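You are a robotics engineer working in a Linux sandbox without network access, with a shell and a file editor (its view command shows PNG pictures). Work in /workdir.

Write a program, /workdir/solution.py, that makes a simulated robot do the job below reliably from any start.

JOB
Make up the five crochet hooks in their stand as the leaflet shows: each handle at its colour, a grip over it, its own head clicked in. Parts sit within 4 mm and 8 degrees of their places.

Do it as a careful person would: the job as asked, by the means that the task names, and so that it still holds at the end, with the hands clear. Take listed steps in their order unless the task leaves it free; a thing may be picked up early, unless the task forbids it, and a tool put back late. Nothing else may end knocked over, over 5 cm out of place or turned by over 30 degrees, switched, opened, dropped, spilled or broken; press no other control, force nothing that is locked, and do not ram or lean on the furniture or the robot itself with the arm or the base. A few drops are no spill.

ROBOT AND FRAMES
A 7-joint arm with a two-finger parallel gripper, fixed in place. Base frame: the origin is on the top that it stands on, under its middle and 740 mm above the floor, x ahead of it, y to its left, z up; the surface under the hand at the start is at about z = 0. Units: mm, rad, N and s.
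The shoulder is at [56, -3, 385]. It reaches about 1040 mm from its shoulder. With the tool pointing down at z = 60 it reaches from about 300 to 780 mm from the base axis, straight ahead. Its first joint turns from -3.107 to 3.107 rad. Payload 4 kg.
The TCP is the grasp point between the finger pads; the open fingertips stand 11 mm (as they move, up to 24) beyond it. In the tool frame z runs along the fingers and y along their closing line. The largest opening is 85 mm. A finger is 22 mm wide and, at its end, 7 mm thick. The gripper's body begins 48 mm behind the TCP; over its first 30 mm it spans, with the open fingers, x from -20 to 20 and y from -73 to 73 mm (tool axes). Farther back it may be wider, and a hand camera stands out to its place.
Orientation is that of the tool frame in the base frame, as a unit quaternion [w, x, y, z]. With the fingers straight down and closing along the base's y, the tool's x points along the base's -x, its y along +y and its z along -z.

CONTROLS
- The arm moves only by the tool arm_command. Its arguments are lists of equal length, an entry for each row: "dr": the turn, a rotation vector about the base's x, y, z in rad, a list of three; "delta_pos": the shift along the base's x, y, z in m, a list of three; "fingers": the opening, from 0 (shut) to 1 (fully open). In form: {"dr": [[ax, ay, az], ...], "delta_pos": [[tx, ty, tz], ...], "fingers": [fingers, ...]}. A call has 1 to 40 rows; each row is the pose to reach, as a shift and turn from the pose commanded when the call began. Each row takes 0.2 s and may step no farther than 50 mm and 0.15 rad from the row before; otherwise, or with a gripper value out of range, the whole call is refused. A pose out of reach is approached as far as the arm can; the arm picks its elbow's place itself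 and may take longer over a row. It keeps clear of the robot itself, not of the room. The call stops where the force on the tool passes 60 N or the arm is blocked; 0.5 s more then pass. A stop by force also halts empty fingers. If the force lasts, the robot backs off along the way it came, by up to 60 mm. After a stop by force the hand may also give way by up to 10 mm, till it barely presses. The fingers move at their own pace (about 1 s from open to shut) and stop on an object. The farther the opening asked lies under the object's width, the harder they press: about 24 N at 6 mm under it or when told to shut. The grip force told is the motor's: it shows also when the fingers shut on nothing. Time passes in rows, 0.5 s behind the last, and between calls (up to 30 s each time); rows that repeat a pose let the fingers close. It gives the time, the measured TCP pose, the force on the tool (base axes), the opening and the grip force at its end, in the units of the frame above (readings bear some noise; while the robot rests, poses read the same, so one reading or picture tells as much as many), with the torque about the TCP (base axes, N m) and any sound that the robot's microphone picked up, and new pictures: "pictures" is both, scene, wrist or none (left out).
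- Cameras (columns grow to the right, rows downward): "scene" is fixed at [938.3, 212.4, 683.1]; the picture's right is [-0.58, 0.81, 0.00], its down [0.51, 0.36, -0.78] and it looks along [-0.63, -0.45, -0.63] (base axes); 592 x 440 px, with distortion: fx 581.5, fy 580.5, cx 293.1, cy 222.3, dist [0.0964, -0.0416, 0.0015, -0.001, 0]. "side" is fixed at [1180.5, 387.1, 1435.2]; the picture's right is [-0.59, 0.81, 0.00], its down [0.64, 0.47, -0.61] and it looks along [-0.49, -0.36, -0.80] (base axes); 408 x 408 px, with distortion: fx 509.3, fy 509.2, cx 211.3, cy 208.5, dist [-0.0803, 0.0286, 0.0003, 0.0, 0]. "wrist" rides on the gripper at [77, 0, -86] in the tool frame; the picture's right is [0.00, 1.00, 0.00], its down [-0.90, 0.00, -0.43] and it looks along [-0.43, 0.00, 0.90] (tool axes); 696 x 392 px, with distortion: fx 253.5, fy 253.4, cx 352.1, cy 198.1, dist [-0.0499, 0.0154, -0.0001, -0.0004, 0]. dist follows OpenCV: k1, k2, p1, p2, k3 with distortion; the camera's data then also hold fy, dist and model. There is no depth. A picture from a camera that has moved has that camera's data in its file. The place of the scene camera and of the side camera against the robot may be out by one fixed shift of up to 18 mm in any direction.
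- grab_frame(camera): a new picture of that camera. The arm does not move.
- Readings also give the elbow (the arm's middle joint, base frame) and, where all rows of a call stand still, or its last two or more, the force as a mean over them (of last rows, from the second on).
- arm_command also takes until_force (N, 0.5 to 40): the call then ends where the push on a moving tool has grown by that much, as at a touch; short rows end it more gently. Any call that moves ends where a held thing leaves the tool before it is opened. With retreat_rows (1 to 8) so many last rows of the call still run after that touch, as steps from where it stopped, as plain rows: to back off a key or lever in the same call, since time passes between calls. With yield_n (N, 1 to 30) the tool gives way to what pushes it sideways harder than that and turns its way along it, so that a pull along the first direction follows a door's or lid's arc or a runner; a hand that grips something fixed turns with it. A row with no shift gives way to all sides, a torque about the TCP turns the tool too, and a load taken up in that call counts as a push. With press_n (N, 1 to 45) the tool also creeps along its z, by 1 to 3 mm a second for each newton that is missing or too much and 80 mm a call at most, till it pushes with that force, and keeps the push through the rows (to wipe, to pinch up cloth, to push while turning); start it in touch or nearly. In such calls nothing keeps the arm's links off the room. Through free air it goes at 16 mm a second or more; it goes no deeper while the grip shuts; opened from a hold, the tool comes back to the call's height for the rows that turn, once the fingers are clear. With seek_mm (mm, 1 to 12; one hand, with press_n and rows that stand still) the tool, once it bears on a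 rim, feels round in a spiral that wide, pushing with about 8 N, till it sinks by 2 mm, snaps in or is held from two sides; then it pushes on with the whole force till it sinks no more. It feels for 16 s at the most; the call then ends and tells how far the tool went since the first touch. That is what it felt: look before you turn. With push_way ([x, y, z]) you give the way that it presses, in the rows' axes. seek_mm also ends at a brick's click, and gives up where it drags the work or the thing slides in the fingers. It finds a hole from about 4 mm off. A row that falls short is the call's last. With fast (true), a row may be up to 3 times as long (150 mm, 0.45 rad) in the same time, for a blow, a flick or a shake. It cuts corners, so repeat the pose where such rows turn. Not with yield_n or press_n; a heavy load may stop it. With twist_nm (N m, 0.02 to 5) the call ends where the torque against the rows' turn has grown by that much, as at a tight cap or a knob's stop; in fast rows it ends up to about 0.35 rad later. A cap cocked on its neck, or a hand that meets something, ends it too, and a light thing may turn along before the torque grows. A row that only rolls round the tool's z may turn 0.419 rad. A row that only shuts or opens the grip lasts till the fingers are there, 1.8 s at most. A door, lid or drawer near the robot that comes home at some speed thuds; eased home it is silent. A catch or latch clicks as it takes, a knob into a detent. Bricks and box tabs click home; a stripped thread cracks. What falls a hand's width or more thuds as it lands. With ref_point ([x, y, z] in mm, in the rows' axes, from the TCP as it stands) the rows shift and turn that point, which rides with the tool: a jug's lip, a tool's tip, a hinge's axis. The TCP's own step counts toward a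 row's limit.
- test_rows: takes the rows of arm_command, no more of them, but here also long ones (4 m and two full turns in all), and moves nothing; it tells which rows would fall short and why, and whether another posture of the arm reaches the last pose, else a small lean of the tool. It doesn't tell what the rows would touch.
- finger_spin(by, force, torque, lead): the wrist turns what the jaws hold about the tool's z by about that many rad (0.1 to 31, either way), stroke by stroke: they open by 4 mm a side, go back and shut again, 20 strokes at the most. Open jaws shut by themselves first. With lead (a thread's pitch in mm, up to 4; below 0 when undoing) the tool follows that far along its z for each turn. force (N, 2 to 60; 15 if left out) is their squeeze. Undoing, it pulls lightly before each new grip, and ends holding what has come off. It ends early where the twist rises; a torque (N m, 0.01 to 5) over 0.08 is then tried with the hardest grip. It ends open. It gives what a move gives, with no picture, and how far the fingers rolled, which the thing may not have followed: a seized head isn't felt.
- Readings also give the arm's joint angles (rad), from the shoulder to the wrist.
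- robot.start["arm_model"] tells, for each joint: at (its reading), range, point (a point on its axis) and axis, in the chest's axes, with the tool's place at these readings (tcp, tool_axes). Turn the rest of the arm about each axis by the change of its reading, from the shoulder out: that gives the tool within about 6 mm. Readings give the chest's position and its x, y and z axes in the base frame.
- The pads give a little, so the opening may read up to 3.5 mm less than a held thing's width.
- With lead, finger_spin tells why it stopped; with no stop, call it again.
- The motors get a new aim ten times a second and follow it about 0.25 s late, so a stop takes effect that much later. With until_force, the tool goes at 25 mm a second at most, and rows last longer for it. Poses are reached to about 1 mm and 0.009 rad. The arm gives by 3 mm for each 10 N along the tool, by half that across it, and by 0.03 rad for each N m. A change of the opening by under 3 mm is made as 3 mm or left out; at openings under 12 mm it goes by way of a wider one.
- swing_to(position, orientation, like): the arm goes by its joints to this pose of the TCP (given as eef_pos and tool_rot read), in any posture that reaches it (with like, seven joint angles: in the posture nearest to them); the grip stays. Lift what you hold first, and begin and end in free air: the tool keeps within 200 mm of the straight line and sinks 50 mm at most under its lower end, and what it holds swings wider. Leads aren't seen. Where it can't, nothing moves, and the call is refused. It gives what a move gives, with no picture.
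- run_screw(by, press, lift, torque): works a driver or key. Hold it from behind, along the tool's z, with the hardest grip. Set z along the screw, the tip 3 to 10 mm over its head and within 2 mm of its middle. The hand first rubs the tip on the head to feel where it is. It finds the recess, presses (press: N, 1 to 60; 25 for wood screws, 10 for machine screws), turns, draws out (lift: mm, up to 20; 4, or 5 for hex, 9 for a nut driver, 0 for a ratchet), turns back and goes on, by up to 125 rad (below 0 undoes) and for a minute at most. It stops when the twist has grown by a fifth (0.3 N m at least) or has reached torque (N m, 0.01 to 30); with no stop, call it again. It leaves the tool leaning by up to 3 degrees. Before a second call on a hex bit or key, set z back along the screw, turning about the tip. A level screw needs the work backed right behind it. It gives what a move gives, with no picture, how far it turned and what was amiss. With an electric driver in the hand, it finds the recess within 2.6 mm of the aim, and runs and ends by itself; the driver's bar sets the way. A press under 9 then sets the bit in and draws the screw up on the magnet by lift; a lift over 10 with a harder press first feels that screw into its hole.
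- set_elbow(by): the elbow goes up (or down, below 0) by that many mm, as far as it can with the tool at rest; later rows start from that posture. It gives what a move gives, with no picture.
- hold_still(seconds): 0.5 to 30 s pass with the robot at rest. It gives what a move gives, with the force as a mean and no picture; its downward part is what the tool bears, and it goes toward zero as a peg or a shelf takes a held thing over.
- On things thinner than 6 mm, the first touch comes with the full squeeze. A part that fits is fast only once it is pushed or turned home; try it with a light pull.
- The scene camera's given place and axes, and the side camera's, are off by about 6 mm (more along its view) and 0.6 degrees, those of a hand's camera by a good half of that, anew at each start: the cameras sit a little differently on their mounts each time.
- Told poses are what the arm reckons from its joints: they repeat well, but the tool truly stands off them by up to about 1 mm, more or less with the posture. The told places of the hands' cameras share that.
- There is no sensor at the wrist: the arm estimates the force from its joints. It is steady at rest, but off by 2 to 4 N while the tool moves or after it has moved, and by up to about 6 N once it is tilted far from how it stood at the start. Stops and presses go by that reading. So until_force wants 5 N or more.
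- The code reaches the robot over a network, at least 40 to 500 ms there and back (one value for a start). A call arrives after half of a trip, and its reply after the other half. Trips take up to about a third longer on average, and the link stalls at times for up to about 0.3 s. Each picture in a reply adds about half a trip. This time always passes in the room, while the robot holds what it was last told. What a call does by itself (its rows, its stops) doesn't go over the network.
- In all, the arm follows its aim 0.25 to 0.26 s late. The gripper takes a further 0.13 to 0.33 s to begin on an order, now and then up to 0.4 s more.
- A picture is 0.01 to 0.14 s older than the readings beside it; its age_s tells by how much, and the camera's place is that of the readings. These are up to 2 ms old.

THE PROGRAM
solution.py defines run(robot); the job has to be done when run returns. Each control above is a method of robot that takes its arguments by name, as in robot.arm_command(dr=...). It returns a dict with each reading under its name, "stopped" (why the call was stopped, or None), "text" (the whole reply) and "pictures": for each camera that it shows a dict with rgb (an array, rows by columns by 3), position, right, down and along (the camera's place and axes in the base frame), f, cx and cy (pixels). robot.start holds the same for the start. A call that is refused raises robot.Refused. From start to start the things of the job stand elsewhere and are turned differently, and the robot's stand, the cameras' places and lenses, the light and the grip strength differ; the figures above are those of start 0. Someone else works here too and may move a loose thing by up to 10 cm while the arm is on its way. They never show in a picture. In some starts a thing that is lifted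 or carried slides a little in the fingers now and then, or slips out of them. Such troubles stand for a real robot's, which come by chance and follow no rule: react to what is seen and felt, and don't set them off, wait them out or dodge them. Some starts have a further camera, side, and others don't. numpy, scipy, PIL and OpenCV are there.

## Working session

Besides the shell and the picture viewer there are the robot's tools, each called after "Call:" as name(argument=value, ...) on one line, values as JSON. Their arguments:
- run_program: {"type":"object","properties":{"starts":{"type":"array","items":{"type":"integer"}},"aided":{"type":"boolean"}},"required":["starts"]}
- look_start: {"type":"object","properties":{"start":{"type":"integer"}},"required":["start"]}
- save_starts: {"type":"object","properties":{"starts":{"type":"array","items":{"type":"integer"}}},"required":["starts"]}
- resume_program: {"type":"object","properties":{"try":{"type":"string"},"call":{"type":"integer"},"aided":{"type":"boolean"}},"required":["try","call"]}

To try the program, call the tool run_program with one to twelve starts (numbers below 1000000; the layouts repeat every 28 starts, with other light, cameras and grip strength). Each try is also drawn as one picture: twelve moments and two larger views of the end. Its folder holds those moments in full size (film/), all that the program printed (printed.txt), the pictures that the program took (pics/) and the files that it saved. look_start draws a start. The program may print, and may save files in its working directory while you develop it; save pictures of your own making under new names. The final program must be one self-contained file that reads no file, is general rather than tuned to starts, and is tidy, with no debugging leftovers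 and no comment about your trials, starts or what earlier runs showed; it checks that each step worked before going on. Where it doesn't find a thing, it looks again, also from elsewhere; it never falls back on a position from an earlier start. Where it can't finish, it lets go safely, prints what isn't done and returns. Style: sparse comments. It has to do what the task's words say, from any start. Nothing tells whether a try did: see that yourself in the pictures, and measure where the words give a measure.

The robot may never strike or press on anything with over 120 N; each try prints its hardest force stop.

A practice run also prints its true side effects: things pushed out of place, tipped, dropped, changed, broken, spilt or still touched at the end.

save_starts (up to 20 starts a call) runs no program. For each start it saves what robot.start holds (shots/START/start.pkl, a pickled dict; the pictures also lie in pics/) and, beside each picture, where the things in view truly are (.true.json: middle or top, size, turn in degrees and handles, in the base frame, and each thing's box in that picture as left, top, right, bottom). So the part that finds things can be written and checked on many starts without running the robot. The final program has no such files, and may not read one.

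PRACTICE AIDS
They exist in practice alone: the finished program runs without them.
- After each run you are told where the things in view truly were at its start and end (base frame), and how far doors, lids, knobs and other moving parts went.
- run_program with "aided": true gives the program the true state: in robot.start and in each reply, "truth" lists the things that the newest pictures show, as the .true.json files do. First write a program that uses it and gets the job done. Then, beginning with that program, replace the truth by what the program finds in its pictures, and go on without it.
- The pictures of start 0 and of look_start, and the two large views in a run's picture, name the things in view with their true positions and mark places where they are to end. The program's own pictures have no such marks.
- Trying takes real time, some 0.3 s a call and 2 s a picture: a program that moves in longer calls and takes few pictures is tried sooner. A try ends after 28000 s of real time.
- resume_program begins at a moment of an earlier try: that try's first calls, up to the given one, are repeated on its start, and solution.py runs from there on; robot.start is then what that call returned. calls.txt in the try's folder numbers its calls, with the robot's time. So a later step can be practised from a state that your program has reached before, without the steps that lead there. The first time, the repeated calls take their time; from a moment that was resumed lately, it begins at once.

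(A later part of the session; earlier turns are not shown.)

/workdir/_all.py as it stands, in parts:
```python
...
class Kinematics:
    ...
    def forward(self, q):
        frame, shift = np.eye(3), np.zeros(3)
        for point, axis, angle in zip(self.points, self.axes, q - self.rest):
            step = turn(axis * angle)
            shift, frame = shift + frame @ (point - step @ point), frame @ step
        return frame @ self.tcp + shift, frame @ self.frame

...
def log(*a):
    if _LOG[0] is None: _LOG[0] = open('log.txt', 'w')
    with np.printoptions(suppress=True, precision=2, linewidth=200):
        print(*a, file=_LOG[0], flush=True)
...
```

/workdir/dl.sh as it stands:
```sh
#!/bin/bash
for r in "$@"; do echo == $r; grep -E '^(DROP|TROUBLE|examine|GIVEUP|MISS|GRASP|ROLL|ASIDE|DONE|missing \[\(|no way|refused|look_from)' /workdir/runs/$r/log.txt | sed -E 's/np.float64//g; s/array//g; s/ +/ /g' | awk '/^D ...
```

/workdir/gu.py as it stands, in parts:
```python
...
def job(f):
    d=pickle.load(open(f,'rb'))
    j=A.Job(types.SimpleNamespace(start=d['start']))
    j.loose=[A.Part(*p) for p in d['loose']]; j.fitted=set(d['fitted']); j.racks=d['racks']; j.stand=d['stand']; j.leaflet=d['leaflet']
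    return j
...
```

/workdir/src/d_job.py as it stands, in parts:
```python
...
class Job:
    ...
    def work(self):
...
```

```bash
cd /workdir; ./dl.sh 017_start0 017_start2
```

```text
== 017_start0
DROP the green handle f 0.38 [ 508.8 -258.7 208.6]
GRASP the green handle [ 518.62 -233.68 58.05] cost 0.02 tilt -0 opening 27
DONE handle
DROP a grip f 0.97 [ 493.3 -301.4 187.6]
GRASP a grip [ 698.35 -251.73 19.5 ] cost 0.10 tilt -0 opening 38
DONE grip
DROP a grip f 0.64 [ 496. -299. 183.8]
examine a grip share 0.84 score 0.84 [ 509.66 -293.53 53.89] [-0. 0. 1.]
GRASP a grip [ 509.66 -293.53 53.89] cost 0.75 tilt -0 opening 38
DONE grip
DROP a grip f 0.82 [ 286.1 -318.1 188.6]
GRASP a grip [ 184.92 -331.35 19.5 ] cost 0.97 tilt -12 opening 38
DONE grip
DROP the red head f -0.07 [ 346.7 -178.7 161.8]
GRASP the purple head [ 296.11 -161.28 29.55] cost 1.60 tilt -18 opening 32
DONE head
DROP the yellow head f -0.05 [ 252.1 -149.2 109.6]
GRASP the green head [ 200.78 -130.78 29.55] cost 2.39 tilt -24 opening 32
DONE head
DROP the blue head f 0.24 [ 225.6 -190.8 169.7]
GRASP the blue head [ 221.96 -185.21 29.55] cost 1.60 tilt -24 opening 32
GRASP the red head [ 342.72 -177.13 29.55] cost 2.91 tilt -18 opening 32
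DONE head
examine the blue head share 0.78 score 0.98 [ 202.97 -317.43 8.52] [-1. -0.03 -0. ]
GRASP the blue head [ 202.97 -317.43 8.52] cost 4.68 tilt 60 opening 32
refused it found no way there; nothing moved [ 386.95 -324.21 413.96] [-1.93 0.31 0.06 2.02 2.23 -1.51 -0.71] [-0.97 0.69 -0. 0.97 -0.3 1.91 -0.64]
TROUBLE the arm finds no way there
      6 look_from the arm did not get to where it was sent
examine the blue head share 0.76 score 0.98 [ 203.14 -317.16 8.18] [-1. -0.03 -0. ]
GRASP the blue head [ 203.14 -317.16 8.18] cost 5.96 tilt -42 opening 32
refused it found no way there; nothing moved [ 386.85 -304.45 237.53] [-1.72 0.5 0.1 2.21 -0.97 0.96 -0.49] [-0.22 0.57 -0. 2.22 -1.68 -0.82 0.48]
refused it found no way there; nothing moved [ 386.85 -304.45 282.53] [-0.39 0.31 0.78 2.11 -0.63 0.51 -0.71] [-0.22 0.45 -0. 2.19 -1.82 -0.85 0.69]
TROUBLE the arm finds no way there
examine the blue head share 0.79 score 0.98 [ 202.92 -316.41 8.01] [-1. -0.03 -0. ]
GRASP the blue head [ 202.92 -316.41 8.01] cost 8.44 tilt 36 opening 32
DONE head
== 017_start2
DROP the blue handle f 0.66 [ 197.5 -533.8 210.1]
examine the blue handle share 0.76 score 0.88 [ 243.76 -478.42 8.71] [ 0.86 0.51 -0.1 ]
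GRASP the blue handle [ 243.76 -478.42 8.71] cost 9.38 tilt -6 opening 33
      6 MISS handle 2
DONE handle
DROP the purple handle f 0.88 [ 102.5 -456.9 208.5]
      6 look_from the arm did not get to where it was sent
examine the purple handle share 0.48 score 0.74 [ 111.58 -461.77 86.92] [ 0. -0. 1.]
GRASP the purple handle [ 111.58 -461.77 86.92] cost 0.95 tilt -0 opening 27
DONE handle
DROP the red handle f 0.61 [ 199.3 -506.1 208.4]
examine the red handle share 0.81 score 0.80 [ 201.39 -414.37 7.75] [-0.77 0.64 0. ]
GRASP the red handle [ 201.39 -414.37 7.75] cost 1.48 tilt -24 opening 27
ASIDE the red handle 23 [ 324.45 -583.99 28.88] 4.465837650808832
examine the red handle share 0.93 score 0.85 [ 329.28 -582.41 8.1 ] [-0.94 -0.34 -0. ]
GRASP the red handle [ 329.28 -582.41 8.1 ] cost 3.72 tilt -30 opening 27
TROUBLE the red handle is no longer where it was
examine the red handle share 0.96 score 0.85 [ 333.6 -690.37 8.54] [ 0.1 -1. 0. ]
examine the yellow handle share 0.88 score 0.97 [ 405.53 -514.51 56.87] [ 0. -0. 1.]
GRASP the red handle [ 333.6 -690.37 8.54] cost 0.96 tilt 12 opening 27
ASIDE the red handle 34 [ -60.96 -425.74 28.18] 4.8214495492501666
examine the red handle share 0.82 score 0.86 [ -52.73 -428.77 8.14] [-0.91 0.41 -0. ]
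GRASP the red handle [ -52.73 -428.77 8.14] cost 3.83 tilt -42 opening 27
DONE handle
DROP the green handle f -0.12 [ 363.7 -487.3 174. ]
GRASP the yellow handle [ 405.43 -514.78 58.05] cost 0.25 tilt -0 opening 27
DONE handle
DROP a grip f 0.93 [ 195. -575.6 186.5]
examine a grip share 0.90 score 0.70 [ 250.14 -624.99 10.09] [-0.74 0.67 0. ]
GRASP a grip [ 250.14 -624.99 10.09] cost 4.54 tilt -12 opening 38
DONE grip
DROP a grip f 0.82 [ 157. -538.1 189.6]
examine a grip share 0.78 score 0.97 [ 164.08 -563.58 53.23] [ 0. -0. 1.]
GRASP a grip [ 164.08 -563.58 53.23] cost 5.07 tilt -18 opening 38
TROUBLE a grip is no longer where it was
examine a grip share 0.00 score -0.00 [ 453.99 -400.72 19.5 ] [0. 0. 1.]
examine a grip share 0.81 score 0.97 [ 163.96 -563.46 53.22] [ 0. -0. 1.]
GRASP a grip [ 163.96 -563.46 53.22] cost 6.32 tilt 18 opening 38
DONE grip
DROP a grip f 0.20 [ -18.5 -376.2 171.1]
examine a grip share 0.98 score 0.81 [-130.8 -413.16 10.64] [-0.71 -0.7 -0. ]
GRASP a grip [-130.8 -413.16 10.64] cost 4.77 tilt 30 opening 38
refused it found no way there; nothing moved [ 124.92 -490.25 230. ] [-2.17 1.01 0.02 1.66 -0.82 1.36 -0.38] [-1.44 0.62 -0. 1.6 0. 0.93 2.12]
refused it found no way there; nothing moved [ 124.92 -490.25 230. ] [-2.17 0.92 0.03 1.67 -0.81 1.42 -0.44] [-1.44 0.62 -0. 1.6 0. 0.93 2.12]
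look_from the arm finds no way there
refused it found no way there; nothing moved [ 124.92 -490.25 230. ] [-2.17 0.83 0.01 1.67 -0.8 1.47 -0.52] [-1.44 0.62 -0. 1.6 0. 0.93 1.97]
refused it found no way there; nothing moved [ 124.92 -490.25 275. ] [-2.17 0.81 0.02 1.67 -0.8 1.49 -0.53] [-1.44 0.56 -0. 1.54 0. 1.05 1.97]
look_from the arm finds no way there
refused it found no way there; nothing moved [ 124.92 -490.25 230. ] [-2.17 0.72 0.02 1.64 -0.8 1.57 -0.6 ] [-1.44 0.62 -0. 1.6 0. 0.93 2.27]
refused it found no way there; nothing moved [ 124.92 -490.25 275. ] [-2.17 0.72 0.02 1.64 -0.8 1.57 -0.6 ] [-1.44 0.56 -0. 1.54 0. 1.05 2.27]
look_from the arm finds no way there
refused it found no way there; nothing moved [ 124.92 -490.25 310. ] [-2.17 0.72 0.02 1.64 -0.8 1.57 -0.6 ] [-1.44 0.52 -0. 1.48 0. 1.14 2.12]
refused it found no way there; nothing moved [ 124.92 -490.25 355. ] [-2.16 0.67 0.03 1.61 -0.8 1.63 -0.66] [-1.44 0.48 -0. 1.39 0. 1.27 2.12]
look_from the arm finds no way there
refused it found no way there; nothing moved [ 124.92 -490.25 310. ] [-2.16 0.6 0.04 1.56 -0.81 1.71 -0.74] [-1.44 0.52 -0. 1.48 0. 1.14 1.97]
refused it found no way there; nothing moved [ 124.92 -490.25 355. ] [-2.16 0.6 0.04 1.56 -0.81 1.71 -0.74] [-1.44 0.48 -0. 1.39 0. 1.27 1.97]
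look_from the arm finds no way there
refused it found no way there; nothing moved [ 124.92 -490.25 310. ] [-2.16 0.6 0.04 1.56 -0.81 1.71 -0.74] [-1.44 0.52 -0. 1.48 0. 1.14 2.27]
refused it found no way there; nothing moved [ 124.92 -490.25 355. ] [-2.16 0.6 0.04 1.56 -0.81 1.71 -0.74] [-1.44 0.48 -0. 1.39 0. 1.27 2.27]
look_from the arm finds no way there
MISS grip 4
refused it found no way there; nothing moved [ 126.16 -490.69 230. ] [-2.17 1.01 0.01 1.66 -0.82 1.35 -0.39] [-1.44 0.62 -0. 1.6 0. 0.93 2.12]
refused it found no way there; nothing moved [ 126.16 -490.69 230. ] [-2.17 0.91 0.02 1.67 -0.81 1.41 -0.45] [-1.44 0.62 -0. 1.6 0. 0.93 2.12]
look_from the arm finds no way there
refused it found no way there; nothing moved [ 126.16 -490.69 230. ] [-2.16 0.82 0.03 1.67 -0.8 1.48 -0.51] [-1.44 0.62 -0. 1.6 0. 0.93 1.97]
refused it found no way there; nothing moved [ 126.16 -490.69 275. ] [-2.16 0.8 0.03 1.67 -0.8 1.5 -0.53] [-1.44 0.56 -0. 1.54 0. 1.05 1.97]
look_from the arm finds no way there
refused it found no way there; nothing moved [ 126.16 -490.69 230. ] [-2.17 0.72 0.02 1.64 -0.79 1.56 -0.61] [-1.44 0.62 -0. 1.6 0. 0.93 2.27]
refused it found no way there; nothing moved [ 126.16 -490.69 275. ] [-2.17 0.72 0.02 1.64 -0.79 1.56 -0.61] [-1.44 0.56 -0. 1.54 0. 1.05 2.27]
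look_from the arm finds no way there
refused it found no way there; nothing moved [ 126.16 -490.69 310. ] [-2.17 0.72 0.02 1.64 -0.79 1.56 -0.61] [-1.44 0.52 -0. 1.48 0. 1.14 2.12]
refused it found no way there; nothing moved [ 126.16 -490.69 355. ] [-2.16 0.66 0.02 1.61 -0.79 1.63 -0.67] [-1.44 0.48 -0. 1.39 0. 1.27 2.12]
look_from the arm finds no way there
refused it found no way there; nothing moved [ 126.16 -490.69 310. ] [-2.16 0.6 0.03 1.56 -0.8 1.71 -0.75] [-1.44 0.52 -0. 1.48 0. 1.14 1.97]
refused it found no way there; nothing moved [ 126.16 -490.69 355. ] [-2.16 0.6 0.03 1.56 -0.8 1.71 -0.75] [-1.44 0.48 -0. 1.39 0. 1.27 1.97]
look_from the arm finds no way there
refused it found no way there; nothing moved [ 126.16 -490.69 310. ] [-2.16 0.6 0.03 1.56 -0.8 1.71 -0.75] [-1.44 0.52 -0. 1.48 0. 1.14 2.27]
refused it found no way there; nothing moved [ 126.16 -490.69 355. ] [-2.16 0.6 0.03 1.56 -0.8 1.71 -0.75] [-1.44 0.48 -0. 1.39 0. 1.27 2.27]
look_from the arm finds no way there
      2 MISS grip 4
refused it found no way there; nothing moved [ 126.05 -490.62 230. ] [-2.17 1.01 0.02 1.66 -0.82 1.36 -0.39] [-1.44 0.62 -0. 1.6 0. 0.93 2.12]
refused it found no way there; nothing moved [ 126.05 -490.62 230. ] [-2.16 0.92 0.02 1.67 -0.81 1.41 -0.44] [-1.44 0.62 -0. 1.6 0. 0.93 2.12]
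look_from the arm finds no way there
refused it found no way there; nothing moved [ 126.05 -490.62 230. ] [-2.16 0.83 0.03 1.67 -0.81 1.48 -0.51] [-1.44 0.62 -0. 1.6 0. 0.93 1.97]
refused it found no way there; nothing moved [ 126.05 -490.62 275. ] [-2.17 0.81 0.01 1.66 -0.79 1.49 -0.53] [-1.44 0.56 -0. 1.54 0. 1.05 1.97]
look_from the arm finds no way there
refused it found no way there; nothing moved [ 126.05 -490.62 230. ] [-2.17 0.72 0.02 1.64 -0.79 1.57 -0.61] [-1.44 0.62 -0. 1.6 0. 0.93 2.27]
refused it found no way there; nothing moved [ 126.05 -490.62 275. ] [-2.17 0.72 0.02 1.64 -0.79 1.57 -0.61] [-1.44 0.56 -0. 1.54 0. 1.05 2.27]
look_from the arm finds no way there
refused it found no way there; nothing moved [ 126.05 -490.62 310. ] [-2.17 0.72 0.02 1.64 -0.79 1.57 -0.61] [-1.44 0.52 -0. 1.48 0. 1.14 2.12]
refused it found no way there; nothing moved [ 126.05 -490.62 355. ] [-2.16 0.67 0.03 1.61 -0.79 1.63 -0.66] [-1.44 0.48 -0. 1.39 0. 1.27 2.12]
look_from the arm finds no way there
refused it found no way there; nothing moved [ 126.05 -490.62 310. ] [-2.16 0.6 0.03 1.56 -0.8 1.71 -0.74] [-1.44 0.52 -0. 1.48 0. 1.14 1.97]
refused it found no way there; nothing moved [ 126.05 -490.62 355. ] [-2.16 0.6 0.03 1.56 -0.8 1.71 -0.74] [-1.44 0.48 -0. 1.39 0. 1.27 1.97]
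look_from the arm finds no way there
refused it found no way there; nothing moved [ 126.05 -490.62 310. ] [-2.16 0.6 0.03 1.56 -0.8 1.71 -0.74] [-1.44 0.52 -0. 1.48 0. 1.14 2.27]
refused it found no way there; nothing moved [ 126.05 -490.62 355. ] [-2.16 0.6 0.03 1.56 -0.8 1.71 -0.74] [-1.44 0.48 -0. 1.39 0. 1.27 2.27]
look_from the arm finds no way there
MISS grip 4
TROUBLE a grip does not go into its place
examine a grip share 0.98 score 0.82 [-130.24 -414.68 14.12] [ 0.69 0.7 -0.19]
GRASP a grip [-130.24 -414.68 14.12] cost 5.31 tilt 6 opening 38
DONE grip
DROP a grip f 0.95 [ 92.2 -449.5 186.1]
examine a grip share 0.00 score -0.00 [ 455.9 -400.71 19.5 ] [0. 0. 1.]
missing [('grip', 'black', 1)]
examine a grip share 0.00 score 0.00 [ 455.9 -400.71 19.5 ] [0. 0. 1.]
examine a grip share 0.74 score 0.77 [ 80.26 -428.65 64.13] [-0.7 0.67 -0.25]
GRASP a grip [ 80.26 -428.65 64.13] cost 4.67 tilt 42 opening 38
DONE grip
DROP a grip f 0.64 [ 71. -459.4 176.4]
examine a grip share 0.73 score 0.95 [ 84.21 -428.65 44.3 ] [0.96 0.26 0. ]
GRASP a grip [ 84.21 -428.65 44.3 ] cost 9.08 tilt 66 opening 56
DONE grip
DROP the red head f 0.43 [ 179.7 -446.5 183. ]
examine the red head share 0.64 score 0.98 [ 154.29 -433.95 7.93] [-0.9 0.43 -0. ]
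examine a grip share 0.53 score 0.68 [ 48.36 -487.81 10.36] [ 0.63 -0.77 0. ]
ROLL a grip [ 48.36 -487.81 10.36] [-0.77 -0.63 0. ] 71 [(([-22.53, -18.4 , -5.14]), (20.05352282957881))]
examine a grip share 0.79 score 0.69 [ 38.31 -495.96 9.99] [ 0.63 -0.77 0. ]
ROLL a grip [ 38.31 -495.96 9.99] [-0.77 -0.63 0. ] 103 [(([-27.9 , -22.75, -0. ]), (-7.016709298534875e-15))]
examine a grip share 0.87 score 0.75 [ 28.61 -503.87 9.94] [-0.63 0.77 0. ]
GRASP a grip [ 28.61 -503.87 9.94] cost 5.44 tilt 18 opening 38
DONE grip
examine the red head share 0.74 score 0.98 [ 181.29 -554.96 42.76] [-0.98 -0.18 0. ]
GRASP the red head [ 181.29 -554.96 42.76] cost 10.62 tilt 42 opening 50
ASIDE the red head 24 [ -61.41 -404.58 27.76] 5.264051677853684
examine the red head share 0.79 score 0.98 [ 174.68 -555.31 42.2 ] [-0.99 -0.11 -0. ]
GRASP the red head [ 174.68 -555.31 42.2 ] cost 7.75 tilt -0 opening 50
ASIDE the red head 35 [ 281.86 -646.61 26.96] 4.396436002487429
examine the red head share 0.86 score 0.98 [ 281.99 -646.18 8.12] [-0.83 -0.55 0. ]
GRASP the red head [ 281.99 -646.18 8.12] cost 4.49 tilt -12 opening 32
MISS head 1
TROUBLE the red handle is not in its place
examine the red head share 0.70 score 0.88 [ 285.33 -650.04 9.29] [-0.82 -0.57 -0.1 ]
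examine a grip share 0.91 score 0.79 [ -47.48 -436.01 9.99] [ 0.49 -0.87 -0. ]
examine a grip share 0.31 score 0.00 [ -51.57 -437.25 9.97] [ 0.5 -0.87 0. ]
examine a grip share 0.89 score 0.78 [ 311.74 -632.49 10.48] [ 0.84 0.54 -0. ]
missing [('handle', 'red', 1)]
examine the red handle share 0.54 score 0.71 [ 338.58 -615.54 7.86] [-0.84 -0.54 -0. ]
GRASP the red handle [ 338.58 -615.54 7.86] cost 8.08 tilt -18 opening 27
TROUBLE the red handle does not show in its place
examine a grip share 0.92 score 0.78 [ -47.43 -435.96 10.05] [ 0.49 -0.87 0. ]
examine a grip share 0.31 score 0.00 [ -51.87 -437.53 9.64] [ 0.5 -0.87 0. ]
examine a grip share 0.00 score -0.00 [ 449.03 -382.04 19.5 ] [0. 0. 1.]
missing [('handle', 'red', 1), ('head', 'red', 1), ('grip', 'black', 1)]
examine a grip share 0.00 score -0.00 [ 449.03 -382.04 19.5 ] [0. 0. 1.]
examine a grip share 0.03 score -0.01 [-247.85 -470.66 20.31] [ 0. -0. 1.]
missing [('handle', 'red', 1), ('head', 'red', 1), ('grip', 'black', 1)]
examine a grip share 0.00 score -0.00 [ 449.03 -382.04 19.5 ] [0. 0. 1.]
examine a grip share 0.03 score -0.02 [-247.18 -470.12 20.4 ] [ 0. -0. 1.]
missing [('handle', 'red', 1), ('head', 'red', 1), ('grip', 'black', 1)]
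examine a grip share 0.03 score -0.01 [-247.85 -470.63 20.3 ] [ 0. -0. 1.]
      3 look_from the arm did not get to where it was sent
examine a grip share 0.28 score 0.45 [ 158.9 -535.24 47.51] [0.24 0.27 0.93]
missing [('handle', 'red', 1), ('head', 'red', 1), ('grip', 'black', 1)]
examine a grip share 0.04 score -0.00 [-252.46 -472.61 19.7 ] [ 0.08 -0.24 0.97]
      3 look_from the arm did not get to where it was sent
examine a grip share 0.21 score 0.33 [ 157.92 -525.15 55.39] [-0.13 -0.27 0.95]
missing [('handle', 'red', 1), ('head', 'red', 1), ('grip', 'black', 1)]
      3 look_from the arm did not get to where it was sent
examine a grip share 0.19 score 0.28 [-248.27 -466.83 21.8 ] [-0.07 -0.21 0.98]
look_from the arm did not get to where it was sent
examine a grip share 0.04 score -0.13 [ 162.03 -527.24 50.71] [-0. 0. 1.]
missing [('handle', 'red', 1), ('head', 'red', 1), ('grip', 'black', 1)]
examine a grip share 0.04 score -0.02 [-249.27 -471.04 20.36] [0. 0. 1.]
examine a grip share 0.04 score -0.12 [ 161.28 -528.11 54.13] [ 0. -0. 1.]
missing [('handle', 'red', 1), ('head', 'red', 1), ('grip', 'black', 1)]
examine a grip share 0.03 score -0.03 [-249.2 -471.52 20.2 ] [ 0. -0. 1.]
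missing [('handle', 'red', 1), ('head', 'red', 1), ('grip', 'black', 1)]
GIVEUP handle 1 []
GRASP a grip [ -47.43 -435.96 10.05] cost 3.62 tilt -42 opening 38
TROUBLE the hand met something on its way to a grip
examine a grip share 0.82 score 0.74 [ -47.3 -435.96 10.26] [-0.49 0.87 -0. ]
GRASP a grip [ -47.3 -435.96 10.26] cost 4.85 tilt 48 opening 38
TROUBLE the hand met something on its way to a grip
examine a grip share 0.82 score 0.74 [ -47.29 -435.98 10.06] [ 0.49 -0.87 0. ]
GRASP a grip [ -47.29 -435.98 10.06] cost 6.20 tilt 42 opening 38
TROUBLE the hand met something on its way to a grip
examine a grip share 0.77 score 0.70 [ -47.35 -435.93 10.24] [-0.48 0.88 -0. ]
GRASP a grip [ -47.35 -435.93 10.24] cost 7.72 tilt -42 opening 38
TROUBLE the hand met something on its way to a grip
examine a grip share 0.75 score 0.70 [ -47.24 -436.06 10.07] [-0.49 0.87 -0. ]
GRASP a grip [ -47.24 -436.06 10.07] cost 9.12 tilt -42 opening 38
TROUBLE the hand met something on its way to a grip
examine a grip share 0.80 score 0.71 [ -47.62 -436.11 9.82] [-0.49 0.87 -0. ]
GIVEUP grip 0 [('a grip', [-48.0, -436.0, 10.0], [-0.49, 0.87, -0.0])]
GRASP the purple head [ 143.08 -323.96 29.55] cost 1.25 tilt -12 opening 32
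TROUBLE the hand met something on its way to the purple head
GRASP the yellow head [ 105.04 -291. 29.55] cost 1.62 tilt -12 opening 32
TROUBLE the hand met something on its way to the yellow head
GRASP the blue head [ 29.27 -226.22 29.55] cost 1.94 tilt -24 opening 32
TROUBLE the hand met something on its way to the blue head
GRASP the purple head [ 142.95 -323.57 29.55] cost 2.81 tilt -18 opening 32
TROUBLE the hand met something on its way to the purple head
GRASP the yellow head [ 105.03 -291.2 29.55] cost 3.05 tilt -18 opening 32
TROUBLE the hand met something on its way to the yellow head
GIVEUP head 2 [('the blue head', [29.0, -226.0, 30.0], [0.0, 0.0, 1.0]), ('the purple head', [143.0, -324.0, 30.0], [0.0, 0.0, 1.0]), ('the yellow hea
GRASP the purple head [ 143.17 -323.63 29.55] cost 3.92 tilt 12 opening 32
TROUBLE the hand met something on its way to the purple head
GRASP the yellow head [ 105.08 -291.02 29.55] cost 4.06 tilt -18 opening 32
TROUBLE the hand met something on its way to the yellow head
GRASP the purple head [ 142.96 -323.82 29.55] cost 5.23 tilt 12 opening 32
TROUBLE the hand met something on its way to the purple head
GRASP the yellow head [ 104.89 -291.27 29.55] cost 5.91 tilt 24 opening 32
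TROUBLE the hand met something on its way to the yellow head
GRASP the purple head [ 143.05 -323.58 29.55] cost 6.35 tilt -12 opening 32
TROUBLE the hand met something on its way to the purple head
GIVEUP head 3 [('the purple head', [143.0, -324.0, 30.0], [0.0, 0.0, 1.0]), ('the yellow head', [105.0, -291.0, 30.0], [0.0, 0.0, 1.0])]
GRASP the yellow head [ 105.06 -291.06 29.55] cost 6.94 tilt 18 opening 32
TROUBLE the hand met something on its way to the yellow head
GRASP the yellow head [ 105.14 -291.02 29.55] cost 8.07 tilt -18 opening 32
TROUBLE the hand met something on its way to the yellow head
GRASP the yellow head [ 105.13 -290.99 29.55] cost 9.54 tilt -18 opening 32
TROUBLE the hand met something on its way to the yellow head
GRASP the yellow head [ 105.09 -291.07 29.55] cost 10.54 tilt -18 opening 32
TROUBLE the hand met something on its way to the yellow head
GRASP the yellow head [ 105.05 -291.05 29.55] cost 11.24 tilt -54 opening 32
TROUBLE the hand met something on its way to the yellow head
GIVEUP head 4 [('the yellow head', [105.0, -291.0, 30.0], [0.0, 0.0, 1.0])]
```

```bash
cd /workdir
sed -i 's/|no way|refused|look_from)/)/' dl.sh
for r in 017_start0 017_start2; do grep -n -B2 -m2 -E "swing.*(force|blocked)" runs/$r/log.txt | cut -c1-330; echo; done; grep -n -E "swing.*(force|blocked)" runs/017_start2/log.txt | cut -c1-140 | tail -n +3 | awk 'NR%3==1'
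```

```text
1076-   . 1342.1 move [ 146.6 -649.9  230. ]  -> [147.1, -648.5, 234.5]  F [0.2, 13.8, 6.9] gap 0.0  q [-1.44  0.94  0.    0.92  0.    1.24  2.76]
1077-VIEW 162
1078:   . 1348.7 swing [ 146.6 -649.9  230. ] [-1.44  0.99 -0.    0.83 -0.    1.32 -0.08] -> [172.4, -629.3, 222.1] the force on the tool passed its limit at 66 N (the readings are from after the stop); the commanded pose is now the measured one F [0.9, 4.9, -6.8] gap 0.0 {'stops so far': '1, the hardest at 66 N'} q [-1.31  0.89
1079-look_from the arm did not get to where it was sent
1080-   . 1349.8 move [ 172.4 -629.3  267.1]  -> [174.0, -631.0, 274.7]  F [0.1, 0.9, -1.5] gap 0.0 {'stops so far': '1, the hardest at 66 N'} q [-1.34  0.87  0.04  0.94  0.05  1.29  0.65]
1081:   . 1351.9 swing [ 146.6 -649.9  267.1] [-1.44  0.96 -0.    0.77  0.    1.41  0.07] -> [186.9, -616.8, 277.8] the force on the tool passed its limit at 60 N (the readings are from after the stop); the commanded pose is now the measured one F [0.6, 1.8, -1.2] gap 0.0 {'stops so far': '2, the hardest at 66 N'} q [-1.29  0.83

2711-   . 3976.8 move [ 167.1 -549.3  184.2]  -> [166.2, -549.2, 184.0]  F [-1.0, 0.9, 2.9] gap 0.0 {'stops so far': '3, the hardest at 70 N'} q [-1.4   0.77 -0.03  1.46  0.01  0.85  2.12]
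2712-VIEW 376
2713:   . 3983.8 swing [ 161. -530.  130.] [-1.38  0.85 -0.    1.5  -0.    0.79 -1.02] -> [168.5, -546.2, 183.3] the force on the tool passed its limit at 60 N (the readings are from after the stop); the commanded pose is now the measured one F [0.0, 0.8, 5.4] gap 7.6 {'stops so far': '4, the hardest at 70 N'} q [-1.38  0.77  0.
2714-look_from the arm did not get to where it was sent
2715:   . 3986.3 swing [ 161. -530.  130.] [-1.38  0.85 -0.    1.5  -0.    0.79 -0.87] -> [165.1, -546.7, 180.4] the force on the tool passed its limit at 64 N (the readings are from after the stop); the commanded pose is now the measured one F [-0.4, 0.6, 4.2] gap 2.4 {'stops so far': '5, the hardest at 70 N'} q [-1.38  0.78  0

2717:   . 3988.3 swing [ 161. -530.  130.] [-1.38  0.85 -0.    1.5  -0.    0.79 -1.17] -> [164.2, -546.0, 177.2] the force on the tool passe
```

```bash
cd /workdir; python3 - <<'E'
from gu import *
import re
for r in ('017_start0','017_start2'):
    j=job(sorted(glob.glob(f'/workdir/runs/{r}/state*.pkl'))[0]); m=j.arm.model
    n=0
    for l in open(f'/workdir/runs/{r}/log.txt'):
        if l.startswith('refused'):
            n+=1
            if n>4: break
            g,a,b=[np.array(x.split(),float) for x in re.findall(r'\[(.*?)\]',l)]
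            P=np.array([m.forward(q)[0] for q in np.linspace(a,b,9)])
            print(r,a,b,'\n  ',P.round()[[0,2,4,6,8]].tolist())
    print('leaflet',j.leaflet.round(2),'stand',j.stand.round(2), m.limits.round(2).tolist())
E
grep -n -A12 "GRASP the blue head \[ 202.97" runs/017_start0/log.txt | tail -1 | cut -c1-100;  awk '/GRASP the blue head \[ *202.97/{on=1} on&&/swing|refused|TROUBLE/{print; n++} n>8{exit}' runs/017_start0/log.txt | cut -c1-200
```

```text
017_start0 [-1.93  0.31  0.06  2.02  2.23 -1.51 -0.71] [-0.97  0.69 -0.    0.97 -0.3   1.91 -0.64] 
   [[187.0, -319.0, 414.0], [148.0, -650.0, 451.0], [83.0, -752.0, 468.0], [191.0, -615.0, 369.0], [388.0, -325.0, 413.0]]
017_start0 [-1.72  0.5   0.1   2.21 -0.97  0.96 -0.49] [-0.22  0.57 -0.    2.22 -1.68 -0.82  0.48] 
   [[192.0, -319.0, 238.0], [253.0, -359.0, 185.0], [311.0, -372.0, 168.0], [359.0, -352.0, 186.0], [387.0, -303.0, 237.0]]
017_start0 [-0.39  0.31  0.78  2.11 -0.63  0.51 -0.71] [-0.22  0.45 -0.    2.19 -1.82 -0.85  0.69] 
   [[308.0, -370.0, 283.0], [399.0, -385.0, 293.0], [441.0, -378.0, 299.0], [434.0, -351.0, 292.0], [384.0, -302.0, 281.0]]
leaflet [ 410.78 -401.64    3.21] stand [ 386.79 -308.68   -3.09] [[-3.05, 3.05], [-2.2, 2.2], [-3.05, 3.05], [0.03, 2.53], [-3.05, 3.05], [-2.04, 2.04], [-3.05, 3.05]]
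017_start2 [-2.17  1.01  0.02  1.66 -0.82  1.36 -0.38] [-1.44  0.62 -0.    1.6   0.    0.93  2.12] 
   [[42.0, -408.0, 173.0], [65.0, -397.0, 165.0], [75.0, -408.0, 167.0], [91.0, -441.0, 187.0], [126.0, -488.0, 228.0]]
017_start2 [-2.17  0.92  0.03  1.67 -0.81  1.42 -0.44] [-1.44  0.62 -0.    1.6   0.    0.93  2.12] 
   [[39.0, -408.0, 216.0], [63.0, -396.0, 196.0], [74.0, -406.0, 188.0], [89.0, -439.0, 197.0], [126.0, -488.0, 228.0]]
017_start2 [-2.17  0.83  0.01  1.67 -0.8   1.47 -0.52] [-1.44  0.62 -0.    1.6   0.    0.93  1.97] 
   [[45.0, -410.0, 262.0], [68.0, -398.0, 229.0], [78.0, -407.0, 209.0], [91.0, -439.0, 208.0], [126.0, -488.0, 228.0]]
017_start2 [-2.17  0.81  0.02  1.67 -0.8   1.49 -0.53] [-1.44  0.56 -0.    1.54  0.    1.05  1.97] 
   [[43.0, -409.0, 272.0], [67.0, -399.0, 248.0], [78.0, -409.0, 237.0], [93.0, -441.0, 245.0], [126.0, -488.0, 273.0]]
leaflet [ -14.45 -560.02    2.38] stand [ 124.87 -490.32    2.25] [[-3.05, 3.05], [-2.2, 2.2], [-3.05, 3.05], [0.03, 2.53], [-3.05, 3.05], [-2.04, 2.04], [-3.05, 3.05]]
1037-   . 1272.8 move [ 187.4 -318.   144. ]  -> [186.8, -317.5, 144.0]  F [0.1, 0.8, -2.3] gap 16.1
   . 1282.9 swing [ 146.7 -649.5  451.9] [-1.69  0.4   0.04  1.76  1.6  -0.65 -0.69] -> [146.6, -649.9, 451.5]  F [0.6, 0.6, -3.4] gap 16.1  q [-1.7   0.4   0.04  1.76  1.6  -0.65 -0.7 ]
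refused it found no way there; nothing moved [ 386.95 -324.21  413.96] [-1.93  0.31  0.06  2.02  2.23 -1.51 -0.71] [-0.97  0.69 -0.    0.97 -0.3   1.91 -0.64]
TROUBLE the arm finds no way there
   . 1287.3 swing [ 187.4 -318.   144. ] [-1.98  1.   -0.    2.14  2.01 -1.05 -0.01] -> [187.5, -317.5, 144.0]  F [-1.4, 0.5, -2.1] gap 16.1  q [-1.96  1.    0.03  2.14  2.   -1.07  0.  ]
   . 1305.1 swing [ 208.6 -586.3  327.4] [-1.53  0.47  0.05  1.96  1.46 -0.52 -0.56] -> [208.2, -586.3, 327.2]  F [0.3, 2.2, -2.6] gap 0.0  q [-1.52  0.47  0.07  1.96  1.45 -0.53 -0.56]
   . 1308.3 swing [ 248.6 -594.9  340.6] [-1.15  0.44  0.02  1.79  0.73  0.3  -0.66] -> [248.5, -595.0, 340.7]  F [0.8, 0.8, -2.3] gap 0.0  q [-1.16  0.44  0.    1.78  0.74  0.31 -0.67]
   . 1311.5 swing [ 386.9 -308.7  324. ] [-0.76  0.41 -0.    1.62 -0.    1.12 -0.76] -> [387.4, -308.7, 324.8]  F [-0.5, 1.3, -0.6] gap 0.0  q [-0.74  0.41  0.02  1.61 -0.01  1.12 -0.76]
   . 1316.0 swing [ 550.8 -189.8  310. ] [-0.37  0.59 -0.    1.36 -0.    1.2  -1.15] -> [551.3, -190.0, 310.0]  F [0.1, 0.1, -0.1] gap 0.0  q [-0.37  0.59  0.01  1.35 -0.    1.2  -1.15]
   . 1328.9 swing [ 236.5 -242.6  310. ] [-0.94  0.11 -0.    2.09  0.    0.95  2.57] -> [236.7, -242.5, 310.2]  F [0.2, 0.9, -0.4] gap 0.0  q [-0.96  0.11 -0.02  2.09  0.    0.95  2.56]
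```

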